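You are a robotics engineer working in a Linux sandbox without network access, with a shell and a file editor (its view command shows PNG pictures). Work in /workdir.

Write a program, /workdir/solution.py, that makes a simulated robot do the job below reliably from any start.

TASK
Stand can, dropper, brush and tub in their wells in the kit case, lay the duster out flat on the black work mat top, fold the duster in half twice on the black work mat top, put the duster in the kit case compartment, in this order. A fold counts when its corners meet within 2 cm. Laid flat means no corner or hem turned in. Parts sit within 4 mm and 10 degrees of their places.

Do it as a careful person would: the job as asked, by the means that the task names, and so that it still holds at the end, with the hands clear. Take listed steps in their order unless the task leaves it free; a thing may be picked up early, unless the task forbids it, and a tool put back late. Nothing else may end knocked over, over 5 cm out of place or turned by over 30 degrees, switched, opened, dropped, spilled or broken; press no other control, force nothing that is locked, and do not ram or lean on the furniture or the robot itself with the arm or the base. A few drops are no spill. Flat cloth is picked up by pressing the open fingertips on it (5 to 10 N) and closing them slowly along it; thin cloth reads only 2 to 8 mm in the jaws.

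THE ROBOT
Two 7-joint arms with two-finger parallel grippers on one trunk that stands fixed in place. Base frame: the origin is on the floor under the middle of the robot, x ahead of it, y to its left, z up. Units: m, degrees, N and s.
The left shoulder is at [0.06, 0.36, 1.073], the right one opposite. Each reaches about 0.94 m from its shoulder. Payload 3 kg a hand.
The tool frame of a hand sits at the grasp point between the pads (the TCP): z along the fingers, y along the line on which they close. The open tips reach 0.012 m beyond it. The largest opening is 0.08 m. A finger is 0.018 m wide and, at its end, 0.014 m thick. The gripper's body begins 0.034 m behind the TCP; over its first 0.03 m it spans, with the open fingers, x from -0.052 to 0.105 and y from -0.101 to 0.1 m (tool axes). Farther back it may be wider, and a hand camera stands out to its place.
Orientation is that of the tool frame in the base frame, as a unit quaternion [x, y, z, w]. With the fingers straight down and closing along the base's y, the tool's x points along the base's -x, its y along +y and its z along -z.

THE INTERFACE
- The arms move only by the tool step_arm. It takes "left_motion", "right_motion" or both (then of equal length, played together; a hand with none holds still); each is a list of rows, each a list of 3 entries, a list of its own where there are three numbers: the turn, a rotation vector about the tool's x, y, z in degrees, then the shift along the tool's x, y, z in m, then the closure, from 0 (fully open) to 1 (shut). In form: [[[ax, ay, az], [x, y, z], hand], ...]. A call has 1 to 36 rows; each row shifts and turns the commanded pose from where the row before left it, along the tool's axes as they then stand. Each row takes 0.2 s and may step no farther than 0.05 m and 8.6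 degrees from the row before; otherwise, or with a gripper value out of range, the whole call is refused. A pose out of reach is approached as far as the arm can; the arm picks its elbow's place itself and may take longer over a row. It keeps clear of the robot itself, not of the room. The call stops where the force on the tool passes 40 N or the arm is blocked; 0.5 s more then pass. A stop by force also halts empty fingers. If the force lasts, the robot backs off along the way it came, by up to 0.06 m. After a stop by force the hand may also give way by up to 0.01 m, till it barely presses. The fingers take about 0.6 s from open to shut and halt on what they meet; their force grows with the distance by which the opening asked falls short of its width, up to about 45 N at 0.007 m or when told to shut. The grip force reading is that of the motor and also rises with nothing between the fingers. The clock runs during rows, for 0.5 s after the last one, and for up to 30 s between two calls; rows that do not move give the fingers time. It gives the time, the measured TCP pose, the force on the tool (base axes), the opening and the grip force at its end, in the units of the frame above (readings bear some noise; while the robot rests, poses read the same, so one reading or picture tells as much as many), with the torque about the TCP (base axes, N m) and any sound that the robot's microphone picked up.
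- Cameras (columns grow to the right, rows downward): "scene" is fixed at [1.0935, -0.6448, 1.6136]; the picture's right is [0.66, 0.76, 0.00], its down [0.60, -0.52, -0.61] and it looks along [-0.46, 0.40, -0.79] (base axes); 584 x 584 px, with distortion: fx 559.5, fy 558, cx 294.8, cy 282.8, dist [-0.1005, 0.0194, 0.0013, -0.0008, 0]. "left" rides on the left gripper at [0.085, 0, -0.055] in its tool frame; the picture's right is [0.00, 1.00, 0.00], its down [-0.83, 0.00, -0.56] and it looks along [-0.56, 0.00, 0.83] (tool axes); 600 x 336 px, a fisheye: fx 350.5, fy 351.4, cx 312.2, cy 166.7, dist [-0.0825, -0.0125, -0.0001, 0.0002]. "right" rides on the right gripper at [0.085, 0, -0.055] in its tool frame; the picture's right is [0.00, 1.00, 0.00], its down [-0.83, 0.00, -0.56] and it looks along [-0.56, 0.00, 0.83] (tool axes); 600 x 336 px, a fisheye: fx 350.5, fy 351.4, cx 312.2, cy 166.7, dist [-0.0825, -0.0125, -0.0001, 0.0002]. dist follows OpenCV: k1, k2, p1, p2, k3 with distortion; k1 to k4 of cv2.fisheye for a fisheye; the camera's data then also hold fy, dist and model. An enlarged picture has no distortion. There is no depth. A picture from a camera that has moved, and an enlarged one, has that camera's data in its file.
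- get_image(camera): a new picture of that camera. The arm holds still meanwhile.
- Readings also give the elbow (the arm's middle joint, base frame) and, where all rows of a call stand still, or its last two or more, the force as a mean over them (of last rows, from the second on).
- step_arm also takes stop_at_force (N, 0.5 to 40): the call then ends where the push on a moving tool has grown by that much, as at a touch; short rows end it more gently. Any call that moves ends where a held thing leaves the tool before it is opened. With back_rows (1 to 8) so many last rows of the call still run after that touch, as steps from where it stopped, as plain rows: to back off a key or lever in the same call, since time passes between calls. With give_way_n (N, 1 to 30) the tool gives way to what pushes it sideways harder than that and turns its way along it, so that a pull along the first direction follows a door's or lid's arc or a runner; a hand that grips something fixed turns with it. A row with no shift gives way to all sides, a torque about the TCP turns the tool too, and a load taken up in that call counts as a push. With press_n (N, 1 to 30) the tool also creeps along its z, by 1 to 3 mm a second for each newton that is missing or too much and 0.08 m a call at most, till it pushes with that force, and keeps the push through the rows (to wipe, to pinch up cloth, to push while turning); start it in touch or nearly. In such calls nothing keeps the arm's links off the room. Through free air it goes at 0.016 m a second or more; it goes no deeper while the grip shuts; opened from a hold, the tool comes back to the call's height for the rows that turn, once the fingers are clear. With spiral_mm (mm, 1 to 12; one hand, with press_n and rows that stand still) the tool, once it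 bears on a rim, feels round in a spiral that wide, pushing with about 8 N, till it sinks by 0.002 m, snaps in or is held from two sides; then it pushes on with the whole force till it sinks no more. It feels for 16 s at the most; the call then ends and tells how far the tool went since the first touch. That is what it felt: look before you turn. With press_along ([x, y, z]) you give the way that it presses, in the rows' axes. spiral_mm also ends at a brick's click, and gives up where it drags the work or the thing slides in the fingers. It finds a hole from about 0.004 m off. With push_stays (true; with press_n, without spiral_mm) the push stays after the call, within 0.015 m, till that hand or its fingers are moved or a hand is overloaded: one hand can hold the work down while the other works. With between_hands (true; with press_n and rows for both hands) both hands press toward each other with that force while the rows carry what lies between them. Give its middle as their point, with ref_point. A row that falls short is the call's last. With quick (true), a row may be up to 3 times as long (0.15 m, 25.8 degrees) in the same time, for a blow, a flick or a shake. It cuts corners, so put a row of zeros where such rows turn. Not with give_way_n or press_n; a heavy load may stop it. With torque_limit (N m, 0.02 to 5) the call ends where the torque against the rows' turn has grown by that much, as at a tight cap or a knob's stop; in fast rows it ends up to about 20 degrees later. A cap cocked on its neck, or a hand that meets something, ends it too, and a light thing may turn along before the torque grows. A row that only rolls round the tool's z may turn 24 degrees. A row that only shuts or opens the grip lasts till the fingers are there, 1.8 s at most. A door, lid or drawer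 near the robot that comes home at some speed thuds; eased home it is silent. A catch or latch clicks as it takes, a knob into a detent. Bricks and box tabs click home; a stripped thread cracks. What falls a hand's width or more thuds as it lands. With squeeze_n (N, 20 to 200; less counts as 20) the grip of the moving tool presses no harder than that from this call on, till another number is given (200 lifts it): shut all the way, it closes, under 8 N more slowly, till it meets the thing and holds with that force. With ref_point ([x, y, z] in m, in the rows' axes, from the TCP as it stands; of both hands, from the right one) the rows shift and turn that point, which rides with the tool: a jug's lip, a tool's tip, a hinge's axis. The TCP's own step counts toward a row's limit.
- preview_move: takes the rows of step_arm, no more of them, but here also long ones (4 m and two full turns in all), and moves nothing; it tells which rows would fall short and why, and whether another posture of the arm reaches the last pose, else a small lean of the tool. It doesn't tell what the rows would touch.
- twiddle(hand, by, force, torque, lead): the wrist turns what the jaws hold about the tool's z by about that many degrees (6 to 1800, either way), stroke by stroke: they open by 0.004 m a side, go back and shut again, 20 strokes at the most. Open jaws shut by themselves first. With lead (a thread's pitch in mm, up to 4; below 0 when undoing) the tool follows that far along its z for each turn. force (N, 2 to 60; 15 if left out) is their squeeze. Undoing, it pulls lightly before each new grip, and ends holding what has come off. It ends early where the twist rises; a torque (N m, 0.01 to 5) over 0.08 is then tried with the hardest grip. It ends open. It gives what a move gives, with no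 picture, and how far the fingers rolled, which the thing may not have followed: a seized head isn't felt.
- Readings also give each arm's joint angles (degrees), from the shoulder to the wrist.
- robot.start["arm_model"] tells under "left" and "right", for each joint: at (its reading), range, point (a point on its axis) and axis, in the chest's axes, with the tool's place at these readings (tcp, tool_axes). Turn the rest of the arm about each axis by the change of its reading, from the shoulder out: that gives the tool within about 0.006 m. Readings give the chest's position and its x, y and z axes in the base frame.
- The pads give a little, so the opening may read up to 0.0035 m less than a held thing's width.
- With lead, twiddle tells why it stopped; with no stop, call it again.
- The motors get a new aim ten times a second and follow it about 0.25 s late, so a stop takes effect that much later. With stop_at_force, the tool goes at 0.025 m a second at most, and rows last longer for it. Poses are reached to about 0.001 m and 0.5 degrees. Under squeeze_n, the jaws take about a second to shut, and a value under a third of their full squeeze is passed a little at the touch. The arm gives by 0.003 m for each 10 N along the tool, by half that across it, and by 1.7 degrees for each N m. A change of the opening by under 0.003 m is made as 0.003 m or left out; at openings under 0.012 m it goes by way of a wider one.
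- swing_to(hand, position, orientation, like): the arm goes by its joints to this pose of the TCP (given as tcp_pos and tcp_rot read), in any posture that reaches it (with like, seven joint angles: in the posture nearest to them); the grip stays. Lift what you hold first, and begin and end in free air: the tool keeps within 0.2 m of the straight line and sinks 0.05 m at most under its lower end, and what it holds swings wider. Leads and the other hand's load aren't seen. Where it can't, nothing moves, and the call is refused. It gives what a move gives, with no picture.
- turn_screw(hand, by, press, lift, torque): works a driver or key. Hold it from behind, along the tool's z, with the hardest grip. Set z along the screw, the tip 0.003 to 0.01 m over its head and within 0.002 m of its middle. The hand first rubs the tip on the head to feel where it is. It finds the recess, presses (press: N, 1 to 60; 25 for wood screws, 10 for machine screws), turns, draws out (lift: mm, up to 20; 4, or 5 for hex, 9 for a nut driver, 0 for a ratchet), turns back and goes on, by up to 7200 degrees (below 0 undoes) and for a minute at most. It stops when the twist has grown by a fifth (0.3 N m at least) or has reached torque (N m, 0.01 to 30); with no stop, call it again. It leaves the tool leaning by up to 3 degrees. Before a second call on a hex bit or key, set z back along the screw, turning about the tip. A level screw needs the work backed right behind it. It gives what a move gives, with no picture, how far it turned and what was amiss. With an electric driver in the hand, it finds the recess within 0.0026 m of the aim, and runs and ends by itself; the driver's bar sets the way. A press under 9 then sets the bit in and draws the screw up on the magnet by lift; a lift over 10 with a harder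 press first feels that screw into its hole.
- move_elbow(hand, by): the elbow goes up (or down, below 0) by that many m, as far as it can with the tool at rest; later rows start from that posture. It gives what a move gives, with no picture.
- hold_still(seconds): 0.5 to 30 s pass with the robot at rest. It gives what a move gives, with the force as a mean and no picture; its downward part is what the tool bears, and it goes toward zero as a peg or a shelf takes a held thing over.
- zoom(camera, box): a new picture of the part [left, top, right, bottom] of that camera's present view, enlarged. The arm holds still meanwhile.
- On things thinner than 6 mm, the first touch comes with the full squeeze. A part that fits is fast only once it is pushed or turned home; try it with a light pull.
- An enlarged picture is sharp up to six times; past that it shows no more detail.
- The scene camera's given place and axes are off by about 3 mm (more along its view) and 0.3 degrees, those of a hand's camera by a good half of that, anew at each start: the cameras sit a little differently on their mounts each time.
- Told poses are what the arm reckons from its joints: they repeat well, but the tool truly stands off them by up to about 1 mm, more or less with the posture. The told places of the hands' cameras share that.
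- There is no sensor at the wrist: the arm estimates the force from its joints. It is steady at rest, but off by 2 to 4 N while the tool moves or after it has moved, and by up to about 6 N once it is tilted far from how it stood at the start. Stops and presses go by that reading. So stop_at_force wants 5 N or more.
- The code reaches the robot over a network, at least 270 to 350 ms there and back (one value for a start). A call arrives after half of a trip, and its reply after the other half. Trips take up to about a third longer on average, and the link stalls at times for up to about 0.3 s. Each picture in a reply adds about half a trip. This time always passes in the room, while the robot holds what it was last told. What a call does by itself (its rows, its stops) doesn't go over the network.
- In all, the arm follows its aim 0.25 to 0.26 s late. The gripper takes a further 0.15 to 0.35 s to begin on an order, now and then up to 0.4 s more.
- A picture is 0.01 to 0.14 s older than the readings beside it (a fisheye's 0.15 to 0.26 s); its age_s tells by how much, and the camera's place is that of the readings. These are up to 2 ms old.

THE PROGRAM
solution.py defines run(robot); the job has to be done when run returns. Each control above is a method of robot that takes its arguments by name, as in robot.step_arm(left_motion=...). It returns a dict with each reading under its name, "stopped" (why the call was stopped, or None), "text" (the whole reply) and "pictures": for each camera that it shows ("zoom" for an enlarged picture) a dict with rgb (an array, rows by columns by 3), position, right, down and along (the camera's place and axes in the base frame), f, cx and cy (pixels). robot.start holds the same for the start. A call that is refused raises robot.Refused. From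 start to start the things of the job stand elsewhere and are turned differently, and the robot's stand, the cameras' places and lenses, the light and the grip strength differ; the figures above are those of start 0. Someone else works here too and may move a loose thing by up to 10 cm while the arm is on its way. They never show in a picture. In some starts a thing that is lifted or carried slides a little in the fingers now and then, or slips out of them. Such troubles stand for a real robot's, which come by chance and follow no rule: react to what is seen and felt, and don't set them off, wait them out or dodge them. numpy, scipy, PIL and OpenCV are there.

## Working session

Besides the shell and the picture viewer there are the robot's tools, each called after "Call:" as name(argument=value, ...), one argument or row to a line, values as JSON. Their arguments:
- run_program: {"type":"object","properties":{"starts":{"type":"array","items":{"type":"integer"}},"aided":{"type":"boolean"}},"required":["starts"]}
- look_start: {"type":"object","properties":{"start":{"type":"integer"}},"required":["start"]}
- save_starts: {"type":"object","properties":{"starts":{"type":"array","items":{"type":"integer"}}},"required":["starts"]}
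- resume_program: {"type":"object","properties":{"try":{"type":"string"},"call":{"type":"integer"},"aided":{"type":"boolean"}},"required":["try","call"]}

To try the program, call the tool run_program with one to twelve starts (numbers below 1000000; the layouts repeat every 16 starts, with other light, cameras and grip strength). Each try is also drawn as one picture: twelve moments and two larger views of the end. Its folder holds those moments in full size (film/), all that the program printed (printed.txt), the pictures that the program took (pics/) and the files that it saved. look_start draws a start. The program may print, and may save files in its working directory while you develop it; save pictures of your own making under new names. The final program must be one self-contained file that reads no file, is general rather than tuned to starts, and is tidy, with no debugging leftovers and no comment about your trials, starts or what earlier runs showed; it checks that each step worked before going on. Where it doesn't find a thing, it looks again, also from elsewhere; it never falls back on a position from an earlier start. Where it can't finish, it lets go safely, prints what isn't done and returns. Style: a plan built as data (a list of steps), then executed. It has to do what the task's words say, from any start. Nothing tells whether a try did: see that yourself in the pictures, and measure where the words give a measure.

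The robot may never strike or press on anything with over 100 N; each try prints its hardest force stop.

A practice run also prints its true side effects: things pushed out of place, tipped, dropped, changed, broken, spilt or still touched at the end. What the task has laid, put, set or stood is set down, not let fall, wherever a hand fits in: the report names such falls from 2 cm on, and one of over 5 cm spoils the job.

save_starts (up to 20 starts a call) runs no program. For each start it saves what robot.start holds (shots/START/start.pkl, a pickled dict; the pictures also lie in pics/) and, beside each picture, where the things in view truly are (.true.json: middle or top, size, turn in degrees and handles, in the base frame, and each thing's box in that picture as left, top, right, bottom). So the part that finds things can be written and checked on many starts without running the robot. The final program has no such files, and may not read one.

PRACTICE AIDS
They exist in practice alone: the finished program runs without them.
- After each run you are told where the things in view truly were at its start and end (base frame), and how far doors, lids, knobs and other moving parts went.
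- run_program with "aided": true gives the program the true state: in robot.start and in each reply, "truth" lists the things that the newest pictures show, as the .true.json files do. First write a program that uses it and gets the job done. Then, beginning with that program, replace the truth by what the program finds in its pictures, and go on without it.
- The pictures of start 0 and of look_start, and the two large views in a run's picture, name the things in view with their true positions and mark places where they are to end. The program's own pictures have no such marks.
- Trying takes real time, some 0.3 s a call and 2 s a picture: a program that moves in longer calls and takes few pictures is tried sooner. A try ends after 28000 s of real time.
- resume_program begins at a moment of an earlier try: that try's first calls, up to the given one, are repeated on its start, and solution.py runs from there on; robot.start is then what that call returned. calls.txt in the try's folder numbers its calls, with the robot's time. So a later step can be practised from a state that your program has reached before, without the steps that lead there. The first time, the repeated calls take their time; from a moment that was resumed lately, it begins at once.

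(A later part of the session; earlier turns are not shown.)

```bash
cd /workdir && wc -l src/*.py dev/*.py && cat dev/build.sh && cat src/00_head.py src/10_view.py
```

```text
    70 src/00_head.py
    66 src/10_view.py
   287 src/20_find.py
    50 src/25_outline.py
   206 src/30_arms.py
   397 src/40_parts.py
   147 src/50_cloth.py
   126 src/60_duster.py
   127 dev/base.py
    58 dev/devtools.py
     8 dev/lib.py
    31 dev/mock.py
    13 dev/mont.py
    41 dev/t_col.py
    19 dev/t_dish.py
    11 dev/t_fall.py
    25 dev/t_find.py
    16 dev/t_hand.py
    20 dev/t_out.py
    22 dev/t_plan.py
    16 dev/t_plan2.py
    19 dev/t_prof.py
    29 dev/t_q2.py
    14 dev/t_rec.py
    35 dev/t_rings.py
    37 dev/t_wells.py
    12 dev/tops.py
    32 dev/util.py
    69 dev/x_c1.py
    26 dev/x_c2.py
    76 dev/x_c3.py
    73 dev/x_c4.py
    42 dev/x_c5.py
    80 dev/x_c6.py
    64 dev/x_f2.py
    33 dev/x_f3.py
    17 dev/x_l1.py
    26 dev/x_m1.py
    11 dev/x_m2.py
     8 dev/x_p2.py
    29 dev/x_parts.py
    14 dev/x_pv.py
    37 dev/x_q1.py
    38 dev/x_q2.py
    39 dev/x_r1.py
    26 dev/x_r2.py
    17 dev/x_strip.py
    32 dev/x_w1.py
    57 dev/x_w2.py
   147 dev/xlib.py
  2895 total
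#!/bin/bash
# build.sh experiment.py
cd /workdir; cat src/[0-8]*.py dev/devtools.py "$@" > solution.py; python3 -m py_compile solution.py && rm -rf __pycache__
"""Pack the cleaning kit: stand four parts in their wells, spread the duster, fold it twice and stow it."""
from dataclasses import dataclass, replace

import cv2
import numpy as np
from scipy import ndimage
from scipy.optimize import least_squares
from scipy.spatial import cKDTree
from scipy.spatial.transform import Rotation

UP = np.array([0.0, 0.0, 1.0])

# ---------------------------------------------------------------- what the things are like (m)

TABLE_Z = 0.740
MAT_Z = 0.742
MAT_SIDE = 0.34
BENCH = ((0.45, -0.85), (1.15, 0.45))       # the stretch of table within the arms' range

# The case's frame: origin in the middle of the row of wells, x away from the compartment.
CASE_FLOOR_Z, CASE_BLOCK_Z, CASE_RIM_Z = 0.744, 0.7695, 0.774
CASE_OUTLINE = ((-0.217, -0.103), (0.039, 0.103))
CASE_BLOCK = ((-0.035, -0.099), (0.035, 0.099))
CASE_COMPARTMENT = ((-0.212, -0.099), (-0.036, 0.099))


@dataclass(frozen=True)
class Part:
    """A round part. Heights count from its foot."""
    name: str
    rings: tuple        # (height, radius) at each corner of its outline and each change of colour
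    bands: tuple        # (from, to, colour)
    grip_height: float
    grip_width: float
    well_y: float
    well_radius: float

    @property
    def height(self):
        return self.rings[-1][0]

    @property
    def radius(self):
        return max(r for _, r in self.rings)

    def radius_at(self, height):
        return np.interp(height, *zip(*self.rings))


CAN = Part(
    "can", rings=((.002, .0179), (.0243, .0178), (.0588, .0178), (.0833, .0182), (.106, .0183), (.108, .0171)),
    bands=((.005, .021, "red"), (.027, .056, "label"), (.062, .104, "red")),
    grip_height=0.094, grip_width=0.037, well_y=0.0715, well_radius=0.0194)
DROPPER = Part(
    "dropper", rings=((.002, .0101), (.0129, .0100), (.031, .0101), (.043, .0102), (.046, .0102), (.0505, .0069),
                      (.0593, .007), (.0626, .0029), (.074, .0015)),
    bands=((.004, .011, "leaf"), (.015, .029, "label"), (.033, .041, "leaf"), (.045, .048, "label"),
           (.053, .061, "leaf")),
    grip_height=0.050, grip_width=0.020, well_y=0.0265, well_radius=0.0114)
BRUSH = Part(
    "brush", rings=((0, .014), (.031, .0139), (.048, .0116), (.057, .0118), (.083, .0145), (.090, .010)),
    bands=((.004, .044, "wood"), (.061, .088, "black")),
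    grip_height=0.079, grip_width=0.028, well_y=-0.0145, well_radius=0.0149)
TUB = Part(
    "tub", rings=((0, .0227), (.018, .0226), (.0458, .0227), (.065, .0235), (.0766, .0236)),
    bands=((.003, .015, "blue"), (.021, .043, "label"), (.049, .062, "blue"), (.067, .075, "label")),
    grip_height=0.066, grip_width=0.047, well_y=-0.0685, well_radius=0.0244)
PARTS = (CAN, DROPPER, BRUSH, TUB)


# ---------------------------------------------------------------- pictures

class View:
    """A picture with its camera. `mount` corrects the camera's seat: a turn, then a shift, in its own axes."""

    def __init__(self, picture, mount=None):
        self.picture = picture
        self.rgb = picture["rgb"].astype(np.float32)
        self.focal = np.array([picture["f"], picture.get("fy", picture["f"])], float)
        self.middle = np.array([picture["cx"], picture["cy"]], float)
        self.dist = picture.get("dist")
        self.fisheye = picture.get("model") == "fisheye"
        self.seat(mount)

    def seat(self, mount):
        told = np.array([self.picture[k] for k in ("right", "down", "along")], float).T
        self.axes, self.origin = told, np.array(self.picture["position"], float)
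        if mount is not None:
            self.axes = told @ Rotation.from_rotvec(mount[:3]).as_matrix()
            self.origin = self.origin + told @ mount[3:]

    def project(self, points):
        """Pixels of points (..., 3); far outside the picture for what the lens cannot see."""
        local = (np.asarray(points, float) - self.origin) @ self.axes
        flat = local[..., :2] / np.maximum(local[..., 2:], 1e-6)
        r2 = (flat ** 2).sum(-1, keepdims=True)
        k = self.dist
        if k is not None and self.fisheye:
            r = np.sqrt(r2) + 1e-12
            t = np.arctan(r)
            flat = flat * t * np.polyval([k[3], k[2], k[1], k[0], 1], t * t) / r
        elif k is not None:
            tangential = np.array([k[3], k[2]])
            flat = flat * (np.polyval([k[4], k[1], k[0], 1], r2) + 2 * (flat @ tangential)[..., None]) + r2 * tangential
        return np.where(r2 < (6.0 if self.fisheye else 2.0), self.middle + self.focal * flat, -1e4)

    def shows(self, points, border=1):
        pixels = self.project(points)
        return ((pixels >= border) & (pixels <= np.array(self.rgb.shape[1::-1]) - 1 - border)).all(-1)

    def sample(self, points, image=None):
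        """The picture (or a map of its size) at points; zero outside."""
        image = self.rgb if image is None else image
        pixels = self.project(points).astype(np.float32)
        listed = pixels.reshape(-1, 2)
        padded = np.resize(listed, (-(-len(listed) // 512), 512, 2))
        values = cv2.remap(image, padded, None, cv2.INTER_LINEAR)
        return values.reshape(-1, *image.shape[2:])[:len(listed)].reshape(pixels.shape[:-1] + image.shape[2:])


def grid(low, high, step, z):
    """Points of a level plane; the first index runs along x, the second along y."""
    x, y = np.meshgrid(*(np.arange(a, b, step) for a, b in zip(low, high)), indexing="ij")
    return np.stack([x, y, np.full_like(x, z)], -1)


def heading(degrees):
    return np.array([np.cos(np.radians(degrees)), np.sin(np.radians(degrees)), 0.0])


def unit(v):
    return v / max(np.linalg.norm(v), 1e-12)


def ramp(x, low, high):
    return np.clip((x - low) / (high - low), 0.0, 1.0)
```

```bash
cd /workdir && cat src/30_arms.py src/25_outline.py
```

```text
# ---------------------------------------------------------------- the arms

class Trouble(Exception):
    """A step did not go as planned."""


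DOWN = Rotation.from_quat([0, 1, 0, 0])
FULL_OPENING = 0.08
SHOULDERS = {"left": np.array([0.06, 0.36, 1.073]), "right": np.array([0.06, -0.36, 1.073])}
LENS = np.array([0.085, 0.0, -0.055])       # a hand camera's place in the tool frame


@dataclass(frozen=True, eq=False)
class Pose:
    """A hand's pose. At yaw 0 the jaws close along y; `lean` tilts the fingers toward +x and +y (degrees)."""
    at: np.ndarray
    yaw: float
    lean: tuple = (0.0, 0.0)
    opening: float = 0.0

    @property
    def turn(self):
        tilt = Rotation.from_rotvec(np.cross([*self.lean[:2], 0.0], UP), degrees=True)
        return tilt * Rotation.from_euler("z", self.yaw, degrees=True) * DOWN

    @property
    def pointing(self):
        return self.turn.apply(UP)

    def turned_to(self, turn):
        """This pose with another orientation, its yaw counted on from the present one."""
        pointing = turn.apply(UP)
        lean = unit(pointing[:2]) * np.degrees(np.arccos(np.clip(-pointing[2], -1, 1)))
        extra = (turn.inv() * replace(self, lean=lean).turn).as_rotvec(degrees=True)[2]
        return replace(self, yaw=self.yaw + extra, lean=lean)

    def tipped(self, old, new):
        """This pose turned the shortest way that takes one direction to another."""
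        return self.turned_to(Rotation.align_vectors([new], [old])[0] * self.turn)

    def shifted(self, by):
        return replace(self, at=self.at + np.asarray(by, float))

    def raised_to(self, z):
        return replace(self, at=np.r_[self.at[:2], z])

    def opened(self, opening):
        return replace(self, opening=opening)

    def toward(self, other, share):
        def mix(a, b):
            return np.add(a, share * np.subtract(b, a))
        return Pose(mix(self.at, other.at), mix(self.yaw, other.yaw), mix(self.lean[:2], other.lean[:2]),
                    mix(self.opening, other.opening))

    def degrees_to(self, other):
        return np.linalg.norm([other.yaw - self.yaw, *np.subtract(other.lean[:2], self.lean[:2])])


def looking_at(target, distance, yaw, lean=(0.0, 0.0), opening=FULL_OPENING):
    """The pose whose camera has a target at that distance, in the part of its picture free of the fingers."""
    pose = Pose(np.asarray(target, float), yaw, lean, opening)
    sight = np.array([-np.sin(np.radians(28)), 0.0, np.cos(np.radians(28))])
    return pose.shifted(-pose.turn.apply(LENS + distance * sight))


def reach_left(hand, pose):
    """How much farther the arm could stretch at a pose."""
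    pointing = pose.pointing
    to_shoulder = SHOULDERS[hand] - (pose.at - 0.207 * pointing)
    along = to_shoulder @ pointing
    return 0.708 - np.hypot(along, np.linalg.norm(to_shoulder - along * pointing) - 0.088)


class Arms:
    """Moves the hands through poses and keeps their last readings."""

    def __init__(self, robot):
        self.robot = robot
        self.pose = {hand: Pose(np.zeros(3), 0.0, opening=robot.start[hand + "_width"]) for hand in SHOULDERS}
        self.read(robot.start)

    def read(self, reply):
        self.reply = reply
        for hand, pose in self.pose.items():
            pose = pose.turned_to(Rotation.from_quat(reply[hand + "_tcp_rot"]))
            self.pose[hand] = replace(pose, at=np.array(reply[hand + "_tcp_pos"], float))

    def width(self, hand):
        return self.reply[hand + "_width"]

    def rows(self, hand, poses):
        rows = []
        for a, b in zip([self.pose[hand], *poses], poses):
            back = a.turn.inv()
            rows.append([(back * b.turn).as_rotvec(degrees=True).tolist(), back.apply(b.at - a.at).tolist(),
                         float(np.clip(1 - b.opening / FULL_OPENING, 0, 1))])
        return rows

    def between(self, ways, step, degrees):
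        """Fill in poses so that no row is longer than `step` or turns more than `degrees`."""
        filled = {hand: [self.pose[hand]] for hand in ways}
        for goals in zip(*ways.values()):
            legs = [(poses[-1], goal) for poses, goal in zip(filled.values(), goals)]
            count = int(max(max(np.linalg.norm(b.at - a.at) / step, a.degrees_to(b) / degrees) for a, b in legs)) + 1
            for poses, (a, b) in zip(filled.values(), legs):
                poses += [a.toward(b, (k + 1) / count) for k in range(count)]
        return {hand: poses[1:] for hand, poses in filled.items()}

    def play(self, ways, step=0.04, **options):
        """Lead each hand through its list of poses; tells why the motion was stopped, if it was."""
        filled = self.between(ways, step, 7.5)
        for first in range(0, len(next(iter(filled.values()))), 36):
            batch = {hand: poses[first:first + 36] for hand, poses in filled.items()}
            reply = self.robot.step_arm(**{hand + "_motion": self.rows(hand, poses) for hand, poses in batch.items()},
                                        **options)
            self.pose.update({hand: poses[-1] for hand, poses in batch.items()})
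            self.read(reply)
            if reply["stopped"]:
                return reply["stopped"]
            for hand, poses in batch.items():
                if "press_n" not in options and np.linalg.norm(self.pose[hand].at - poses[-1].at) > 0.014:
                    return f"the {hand} arm fell short"
        return None

    def move(self, ways, step=0.04, **options):
        """As `play`, where nothing should stop the hands."""
        stopped = self.play(ways, step, **options)
        if stopped:
            raise Trouble(stopped)

    def can_follow(self, hand, poses):
        rows = self.rows(hand, self.between({hand: poses}, 1.0, 45)[hand])
        return not any("fall short" in key for key in self.robot.preview_move(**{hand + "_motion": rows}))


class Eyes:
    """Takes pictures, with each camera's seat as far as it is known."""

    def __init__(self, robot, arms):
        self.robot, self.arms = robot, arms
        self.first = robot.start["pictures"]
        self.first_pose = dict(arms.pose)
        self.mount = {camera: None for camera in self.first}

    def look(self, camera):
        return View(self.robot.get_image(camera=camera)["pictures"][camera], self.mount[camera])

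    def lens(self, camera):
        """The camera as it stands now, without a new picture."""
        picture = dict(self.first[camera])
        if camera in SHOULDERS:
            then, now = self.first_pose[camera], self.arms.pose[camera]
            turn = now.turn * then.turn.inv()
            picture.update({axis: turn.apply(picture[axis]) for axis in ("right", "down", "along")},
                           position=now.at + turn.apply(picture["position"] - then.at))
        return View(picture)

    def zoom(self, camera, target, radius):
        """An enlarged picture of what lies within a radius of a target."""
        lens = self.lens(camera)
        size = np.array(lens.rgb.shape[1::-1])
        half = min(lens.focal[0] * radius / np.linalg.norm(target - lens.origin), size.min() / 2)
        middle = np.clip(lens.project(target), half, size - half)
        box = [int(v) for v in (*(middle - half), *(middle + half))]
        return View(self.robot.zoom(camera=camera, box=box)["pictures"]["zoom"], self.mount[camera])


# ---------------------------------------------------------------- keeping clear

def hand_boxes(opening):
    """The hand as boxes (low corner, high corner) in the tool frame."""
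    boxes = [((-.022, -.102, -.060), (.022, .102, -.034)), ((-.032, -.102, -.126), (.032, .102, -.060)),
             ((-.052, -.022, -.110), (0.0, .022, -.050)), ((.073, -.016, -.090), (.114, .016, -.046)),
             ((.030, -.012, -.110), (.090, .012, -.070)), ((-.050, -.050, -.250), (.050, .050, -.110))]
    for back, front, thickness in ((-.005, .012, .016), (-.020, -.005, .021), (-.034, -.020, .026)):
        inner, outer = opening / 2, opening / 2 + thickness
        boxes += [((-.0105, inner, back), (.0105, outer, front)), ((-.0105, -outer, back), (.0105, -inner, front))]
    return np.array(boxes)


def clearance(pose, points):
    """The gap between the hand and the nearest of the points, or the table."""
    boxes, turn = hand_boxes(pose.opening), pose.turn.as_matrix()
    middles, halves = boxes.mean(1), (boxes[:, 1] - boxes[:, 0]) / 2
    gap = pose.at[2] + (middles @ turn[2] - halves @ np.abs(turn[2])).min() - MAT_Z
    local = (points[np.linalg.norm(points - pose.at, axis=1) < 0.2] - pose.at) @ turn
    outside = np.abs(local[:, None] - middles) - halves
    return (np.linalg.norm(np.maximum(outside, 0), axis=-1) + np.minimum(outside.max(-1), 0)).min(initial=gap)


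def part_skin(part, foot, axis=UP):
    """Points all over a part."""
    across = unit(np.cross(axis, [0.3, 0.5, 0.8]))
    spokes = Rotation.from_rotvec(np.outer(np.arange(0, 360, 30), axis), degrees=True).apply(across)
    heights = np.linspace(0, part.height, 11)[:, None, None]
    return np.r_[(foot + heights * axis + part.radius_at(heights) * spokes).reshape(-1, 3), [foot + part.height * axis]]


def case_skin(case):
    """Points all over the rim of the case and its block of wells."""
    cells = grid(CASE_OUTLINE[0], np.add(CASE_OUTLINE[1], 0.003), 0.00645, 0).reshape(-1, 3)[:, :2]
    rim, block = cells[~within(cells, CASE_OUTLINE, 0.005)], cells[within(cells, CASE_BLOCK)][::2]
    return np.r_[case.to_base(*rim.T, CASE_RIM_Z), case.to_base(*block.T, CASE_BLOCK_Z)]


# ---------------------------------------------------------------- the duster

DUSTER_SIDE = 0.268
CLOTH_Z = 0.745


class Outline:
    """The duster seen from above: its rim, counter-clockwise, in steps of a millimetre."""

    def __init__(self, rim):
        self.rim = rim
        flat = rim[:, :2].astype(np.float32)
        moments = cv2.moments(flat)
        self.middle = np.array([moments["m10"] / moments["m00"], moments["m01"] / moments["m00"], CLOTH_Z])
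        self.share = moments["m00"] / DUSTER_SIDE ** 2        # of the whole duster's area
        self.hull = np.sort(cv2.convexHull(flat, returnPoints=False).ravel())

    def corner_indices(self):
        """The four points of the rim that span the largest quadrilateral."""
        x, y = self.rim[self.hull, :2].T
        spans = ((x[None, :, None] - x[:, None, None]) * (y - y[:, None, None])
                 - (y[None, :, None] - y[:, None, None]) * (x - x[:, None, None]))
        a, c = np.unravel_index(np.ptp(spans, axis=2).argmax(), spans.shape[:2])
        return np.sort(self.hull[[a, c, spans[a, c].argmin(), spans[a, c].argmax()]])

    def corners(self, forward=0.0):
        """Near left, near right, far right and far left, for one who faces along a heading."""
        corners = self.rim[self.corner_indices()]
        ways = np.array([heading(forward + a) for a in (135, 225, 315, 45)])
        return max((np.roll(corners, k, 0) for k in range(4)), key=lambda turned: (turned * ways).sum())

    def angles(self, arm=22):
        """The inner angle at each point of the rim, between the points that many millimetres to its sides."""
        back, ahead = (np.roll(self.rim, k, 0) - self.rim for k in (arm, -arm))
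        return np.degrees(np.arctan2(np.cross(ahead, back)[:, 2], (ahead * back).sum(1))) % 360


def find_duster(view, around, reach, step=0.001):
    """The outline of the largest yellow patch near a place, or None."""
    plane = grid(around[:2] - reach, around[:2] + reach, step, CLOTH_Z)
    mask = (view.sample(plane, colour_map(view, "yellow")) > 0.5).astype(np.uint8)
    mask = cv2.morphologyEx(mask, cv2.MORPH_CLOSE, np.ones((3, 3), np.uint8))
    patch = max(cv2.findContours(mask, cv2.RETR_EXTERNAL, cv2.CHAIN_APPROX_NONE)[0], key=cv2.contourArea, default=None)
    if patch is None or cv2.contourArea(patch) * step ** 2 < 0.08 * DUSTER_SIDE ** 2:
        return None
    rim = ndimage.gaussian_filter1d(plane[patch[:, 0, 1], patch[:, 0, 0]], 1.0, axis=0, mode="wrap")
    along = np.cumsum(np.linalg.norm(rim - np.roll(rim, 1, 0), axis=1))
    return Outline(np.stack([np.interp(np.arange(0, along[-1], 0.001), along, v, period=along[-1]) for v in rim.T], -1))
```

```bash
cd /workdir && cat src/50_cloth.py src/60_duster.py
```

```text
# ---------------------------------------------------------------- handling cloth

GAP = 0.04              # the width of cloth that a pinch gathers
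TOUCH_Z = 0.7575        # the TCP's height with the fingertips on cloth that lies on the mat
YAWS = {"left": (-250, 90), "right": (-130, 200)}


def bearing(v):
    return np.degrees(np.arctan2(v[1], v[0]))


def in_reach(hand, pose):
    """The pose leaned away from the shoulder, about its fingertips, till the arm reaches it."""
    tips = pose.at + 0.012 * pose.pointing
    away = unit((tips - SHOULDERS[hand])[:2])
    for extra in range(0, 62, 2):
        leaned = replace(pose, lean=np.add(pose.lean[:2], extra * away))
        leaned = replace(leaned, at=tips - 0.012 * leaned.pointing)
        if reach_left(hand, leaned) >= 0.012:
            break
    return leaned


def drawn_in(way):
    """A list of {hand: pose}, moved toward the robot as far as the arms need."""
    for by in np.arange(0, 0.08, 0.004):
        moved = [{hand: pose.shifted(by * heading(160)) for hand, pose in poses.items()} for poses in way]
        if min(reach_left(hand, in_reach(hand, pose)) for poses in moved for hand, pose in poses.items()) >= 0.012:
            break
    return moved


def nip(hand, point, across, yaw, gap=GAP, lean=(0.0, 0.0), z=TOUCH_Z):
    """The pose with the open fingertips on the cloth round a point, closing along a heading, at about that yaw."""
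    yaw = min((y for y in across + 90 + 180 * np.arange(-4, 4) if YAWS[hand][0] < y < YAWS[hand][1]),
              key=lambda y: abs(y - yaw))
    pose = Pose(np.r_[point[:2], z - 0.012], yaw, lean, gap)
    pose = in_reach(hand, pose.shifted(-0.012 * pose.pointing))
    return pose.shifted(0.009 * abs(pose.turn.as_matrix()[2, 0]) * UP)


class Hands:
    """Pinches, drapes and lets go of cloth with one hand or both."""

    def __init__(self, arms):
        self.arms = arms
        self.held = {}          # the pose at which each hand pinched

    def go(self, poses, step=0.025, **options):
        """Lead the hands through a list of {hand: pose}."""
        self.arms.move({hand: [in_reach(hand, at[hand]) for at in poses] for hand in poses[0]}, step, **options)

    def hover(self, nips):
        """Bring the open hands over their nips, each from its own side."""
        now, middle = self.arms.pose, np.mean([pose.at for pose in nips.values()], 0)
        self.go([{hand: now[hand].raised_to(max(now[hand].at[2], TRAVEL_Z)) for hand in nips},
                 {hand: pose.raised_to(TRAVEL_Z).shifted(0.04 * unit(pose.at - middle)) for hand, pose in nips.items()},
                 {hand: pose.shifted(0.06 * UP) for hand, pose in nips.items()},
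                 {hand: pose.shifted(0.022 * UP) for hand, pose in nips.items()}], step=0.045)

    def press(self, ways, force):
        """Follow poses with the fingertips pressed down."""
        return self.arms.play(ways, press_n=force, press_along=self.arms.pose[min(ways)].turn.inv().apply(-UP).tolist())

    def touch(self, nips):
        """Set the fingertips down on the cloth; returns the poses reached."""
        self.hover(nips)
        self.arms.play({hand: [pose] for hand, pose in nips.items()}, step=0.006, stop_at_force=7)
        return {hand: self.arms.pose[hand].opened(pose.opening) for hand, pose in nips.items()}

    def rise(self, hands):
        self.arms.play({hand: [self.arms.pose[hand].shifted(rise * UP) for rise in (0.02, 0.1)] for hand in hands})

    def tug(self, nips, ways):
        """Draw the cloth over the mat under the shut fingertips."""
        self.press({hand: [pose.shifted(ways[hand] * share) for share in (0, 0, 0, 0, *np.linspace(0.125, 1, 8))]
                    for hand, pose in self.touch(nips).items()}, 4)
        self.rise(nips)

    def pinch(self, nips, outward=None, force=7):
        """Press the fingertips on the cloth and close them slowly; with `outward`, only the outer finger slides."""
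        arms = self.arms
        self.held = self.touch(nips)
        steps = int(max(pose.opening - 0.008 for pose in nips.values()) / 0.0045)
        self.press({hand: [pose.opened(w).shifted(outward[hand] * (w - pose.opening) / 2 if outward else 0)
                           for w in [pose.opening] * 4 + [*np.linspace(pose.opening, 0.008, steps + 1)[1:], 0, 0, 0]]
                    for hand, pose in self.held.items()}, force)
        for _ in range(4):      # jaws that halt on a bunch hold weakly once it gives
            weak = [hand for hand in nips if arms.reply[hand + "_gripper_force"] < 11]
            if weak:
                arms.play({hand: [arms.pose[hand].opened(w) for w in (0.005, 0.005, 0, 0, 0, 0)] for hand in weak})
        self.held = {hand: arms.pose[hand].opened(0) for hand in nips}
        self.check_hold()

    def check_hold(self):
        for hand in self.held:
            if self.arms.width(hand) < 0.001:
                raise Trouble(f"the duster is not in the {hand} hand")

    def middle(self):
        return np.mean([pose.at for pose in self.held.values()], 0)

    def placed(self, point, z, turn=0.0, lean=np.zeros(3)):
        """The holding hands, as far apart as they pinched, with their middle at a point and a height."""
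        about = Rotation.from_euler("z", turn, degrees=True)
        return {hand: Pose(np.r_[point[:2], z] + about.apply((pose.at - self.middle()) * [1, 1, 0]), pose.yaw + turn,
                           (about.apply([*pose.lean[:2], 0]) + lean)[:2]) for hand, pose in self.held.items()}

    def carry(self, poses, step=0.025):
        self.go(poses, step)
        self.check_hold()

    def hang(self, length):
        """Lift what is pinched till it hangs free; returns that height."""
        start = self.middle()
        self.carry([self.placed(start, start[2] + rise) for rise in (0.04, length + 0.03)])
        return start[2] + length + 0.03

    def drape(self, length, end, toward, turn=0.0, trail=0.0, drag=0.008, step=0.018):
        """Lay hanging cloth down, from its lower end on, along a direction, and drag it taut; the hands stop at a point."""
        high = self.hang(length) - end[2]
        stations = [(length + 0.014, high), (length + 0.012, length), (0.62 * length + 0.004, 0.7 * length),
                    (0.27 * length + 0.004, 0.37 * length), (0, 0.08 * length), (-drag, 0)]
        way = drawn_in([self.placed(end - toward * (back + drag), end[2] + up, turn, -trail * toward) for back, up in stations])
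        self.carry(way[:1])
        self.carry(way[1:], step)

    def release(self, outward=np.zeros(3), opening=0.03, sweep=0.0):
        """Open and rise; with `outward`, only the outer finger moves, and then the inner one sweeps the loop over."""
        ways = {}
        for hand in self.held:
            way = [self.arms.pose[hand].opened(w).shifted(outward * w / 2) for w in opening * np.array([0.25, 0.5, 0.75, 1, 1, 1])]
            ways[hand] = way + [way[-1].shifted(share * sweep * outward + rise * UP) for share, rise in
                                ((0.5, 0.006), (1, 0.012), (1, 0.03), (1, 0.1))]
        self.held = {}
        self.arms.play(ways)

    def smooth_out(self, outward):
        """Let go by undoing the pinch: the outer fingertips stroke the gathered cloth flat."""
        arms, hands = self.arms, list(self.held)
        arms.play({hand: [arms.pose[hand].shifted(-0.008 * outward[hand]).raised_to(TOUCH_Z)] for hand in hands}, step=0.005)
        self.press({hand: [arms.pose[hand].opened(w).shifted(outward[hand] * w / 2)
                           for w in [0, 0, 0, *np.linspace(0.008, GAP + 0.012, 10), GAP + 0.012]] for hand in hands}, 4)
        self.held = {}
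        self.rise(hands)


# ---------------------------------------------------------------- spreading, folding and stowing the duster

ASIDE = Pose(np.array([0.52, 0.25, 0.98]), -90.0, opening=GAP)      # where the left hand waits
FOLD_HEADING = 160      # the first fold is laid down this way, so that both hands reach the second
K = dict(lap=0.010, side=0.014, in1=0.02, bias1=(0.001, 0.001), trail1=12, half=(0.054, 0.05), bias2=0.001, trail2=15, drag1=0.012, drag2=0.015,
         g1=0.04, g2=0.08, lean2=(22, 22), f2=7, g3=0.036, lap3=-0.005, lean3=8, z3=0.80, tug=0.008, sweep2=0.015)


class Duster:
    """Spreads the duster on the mat, folds it and stows it."""

    def __init__(self, bench):
        self.bench, self.arms, self.eyes = bench, bench.arms, bench.eyes
        self.hands = Hands(bench.arms)
        self.outline = None

    def on_mat(self, x, y, z):
        """A point counted from the mat's middle, along the base's axes."""
        return np.r_[self.bench.mat.origin + [x, y], z]

    def look(self, around=None, radius=0.2):
        """Look down on a place, the mat if none is given, and note the duster's outline there."""
        around = self.on_mat(0, 0, MAT_Z) if around is None else around
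        goals = {"left": ASIDE.shifted([0, max(around[1] + 0.1, 0), 0]),
                 "right": looking_at(around - [0.04, 0, 0], 2.5 * radius, 0, opening=GAP)}
        now = self.arms.pose
        self.arms.move({hand: [now[hand].raised_to(max(now[hand].at[2], TRAVEL_Z)), goals[hand]] for hand in goals}, step=0.048)
        self.outline = find_duster(self.eyes.zoom("right", around, radius), around, 1.2 * radius)
        if self.outline is None:
            raise Trouble("the duster is not to be seen")
        return self.outline

    def lift_from_dish(self):
        """Pinch the two near corners, clear of the dish's walls, and lift them till the duster hangs spread."""
        corners = self.outline.corners()
        forward = bearing(corners[2] + corners[3] - corners[0] - corners[1])
        ahead, left = heading(forward), heading(forward + 90)
        depth = (self.outline.rim @ ahead).min() + 0.034
        self.hands.pinch({hand: nip(hand, corner + ahead * (depth - corner @ ahead) + inset * left, forward, yaw, gap, (0, 12), 0.762)
                          for hand, corner, inset, yaw, gap in (("left", corners[0], -0.012, -90, 0.026),
                                                                ("right", corners[1], 0.017, 90, 0.035))})
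        start = self.hands.middle()
        self.hands.carry([self.hands.placed(start + 0.01 * ahead, start[2] + 0.06)], step=0.02)
        self.hands.held = {hand: Pose(start + [0, side * 0.116, 0], -90 * side) for hand, side in (("left", 1), ("right", -1))}
        self.hands.carry([self.hands.placed(start - [0, 0.05, 0], 1.02)], step=0.035)

    def lay_away(self, turn=0.0):
        """Drape the hanging duster away from the robot, so that its free edge lies flat on the near side."""
        way = drawn_in([self.hands.placed(self.on_mat(x, 0.01, 0), z, turn, lean * heading(0)) for x, z, lean in
                        ((-0.16, 1.03, 0), (-0.15, 0.995, 0), (-0.06, 0.91, 10), (0.02, 0.845, 20), (0.07, 0.795, 25))])
        self.hands.carry(way[:1], step=0.035)
        self.hands.carry(way[1:])
        self.hands.release(opening=GAP)

    def lay_toward(self):
        """Take the near corners and drape the duster toward the robot, flat on the mat."""
        corners = self.outline.corners()
        forward = bearing(corners[0] - corners[1]) - 90
        back, left = heading(forward + 180), heading(forward + 90)
        self.hands.pinch({hand: nip(hand, corner - back * (K["lap"] + GAP / 2) - left * side * K["side"], forward, -side * 110)
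                          for hand, corner, side in (("left", corners[0], 1), ("right", corners[1], -1))},
                         dict.fromkeys(SHOULDERS, back))
        inset = (corners[:2].mean(0) - self.hands.middle()) @ back
        self.hands.drape(DUSTER_SIDE - inset, self.on_mat(inset - 0.133, 0.012, 0.768), heading(180), -forward, step=0.022)
        self.hands.smooth_out(dict.fromkeys(SHOULDERS, heading(180)))

    def pull_taut(self):
        """Draw the near corners back and apart, till the sides and the near edge have no slack."""
        corners = self.outline.corners()
        left = unit(corners[0] - corners[1])
        apart = np.clip(DUSTER_SIDE - np.linalg.norm(corners[0] - corners[1]), 0, 0.04) / 2 + 0.002
        back = np.cross(UP, left)
        ends = (("left", corners[0], corners[3], 1), ("right", corners[1], corners[2], -1))
        slack = max(DUSTER_SIDE - np.linalg.norm(near - far) for _, near, far, _ in ends)
        self.hands.tug({hand: nip(hand, near - 0.012 * back - 0.012 * side * left, bearing(back), -90 * side, 0)
                        for hand, near, _, side in ends},
                       {hand: back * (max(DUSTER_SIDE - np.linalg.norm(near - far), 0) + K["tug"]) + side * apart * left
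                        for hand, near, far, side in ends})

    def fold_once(self):
        """Pinch both ends of the middle line, lift it till the halves hang together, and drape them."""
        corners = self.outline.corners()
        left, right = (corners[0] + corners[3]) / 2, (corners[1] + corners[2]) / 2
        line = bearing(left - right)
        shift = heading(line - 90)
        self.hands.pinch({"left": nip("left", left + shift * K["bias1"][0] - K["in1"] * heading(line), line + 90, -90, K["g1"]),
                          "right": nip("right", right + shift * K["bias1"][1] + K["in1"] * heading(line), line + 90, 90, K["g1"])})
        length, toward = (DUSTER_SIDE - K["g1"]) / 2, heading(FOLD_HEADING)
        self.hands.drape(length, self.on_mat(-0.045, 0.012, 0.761) + toward * (length - DUSTER_SIDE / 4), toward,
                         FOLD_HEADING - 90 - line, K["trail1"], K["drag1"])
        self.hands.release(toward)

    def fold_again(self):
        """Fold the strip as the sheet was folded, about the line that brings its open corners together."""
        corners = self.outline.corners(FOLD_HEADING + 180)
        toward = unit(corners[2] - corners[3])
        across = np.cross(toward, UP)
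        middle = (corners[2] + corners[3]) / 2 + across * 0.066 - toward * K["bias2"]
        self.hands.pinch({hand: nip(hand, middle + side * half * across, bearing(toward), bearing(across) - 90 - side * 90,
                                    K["g2"], -side * lean * across[:2], TOUCH_Z + 0.001)
                          for hand, side, half, lean in zip(SHOULDERS, (1, -1), K["half"], K["lean2"])}, force=K["f2"])
        length = (DUSTER_SIDE - K["g2"]) / 2 + 0.005
        self.hands.drape(length, np.r_[middle[:2], 0.765] - 0.02 * across + toward * (length - 0.03), toward, 0,
                         K["trail2"], K["drag2"])
        self.hands.release(toward, 0.04, K["sweep2"])
        self.arms.move({"left": [self.arms.pose["left"].shifted(0.08 * across)]})

    def stow(self):
        """Take the folded duster by its last fold and draw it, low, over the case's wall into the compartment."""
        case, rim = self.bench.case, self.outline.rim
        corners = self.outline.corners(FOLD_HEADING - 90)
        out = heading(bearing(corners[0] - corners[1]) + 90)
        along, middle = heading(case.yaw - 90), self.outline.middle
        edge = middle + out * ((rim - middle) @ out)[np.abs(np.cross(rim - middle, out)[:, 2]) < 0.012].max()
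        self.hands.pinch({"right": nip("right", edge - out * (K["lap3"] + K["g3"] / 2), bearing(out), -30, K["g3"],
                                       -K["lean3"] * out[:2], TOUCH_Z + 0.002)}, {"right": out})
        turn = (bearing(along) - bearing(out) + 180) % 360 - 180
        x, wall = np.mean(CASE_COMPARTMENT, 0)[0], CASE_OUTLINE[1][1]
        start, upright = self.hands.middle(), K["lean3"] * along
        self.hands.carry([self.hands.placed(start + 0.02 * out, 0.775)]
                         + [self.hands.placed(case.to_base(x, wall + y, 0), z, turn, upright) for y, z in
                            ((0.09, 0.78), (0.04, K["z3"] - 0.005), (0, K["z3"]), (-0.08, K["z3"] - 0.005), (-0.125, 0.778), (-0.158, 0.765))],
                         step=0.014)
        self.hands.release(opening=0.022)
```

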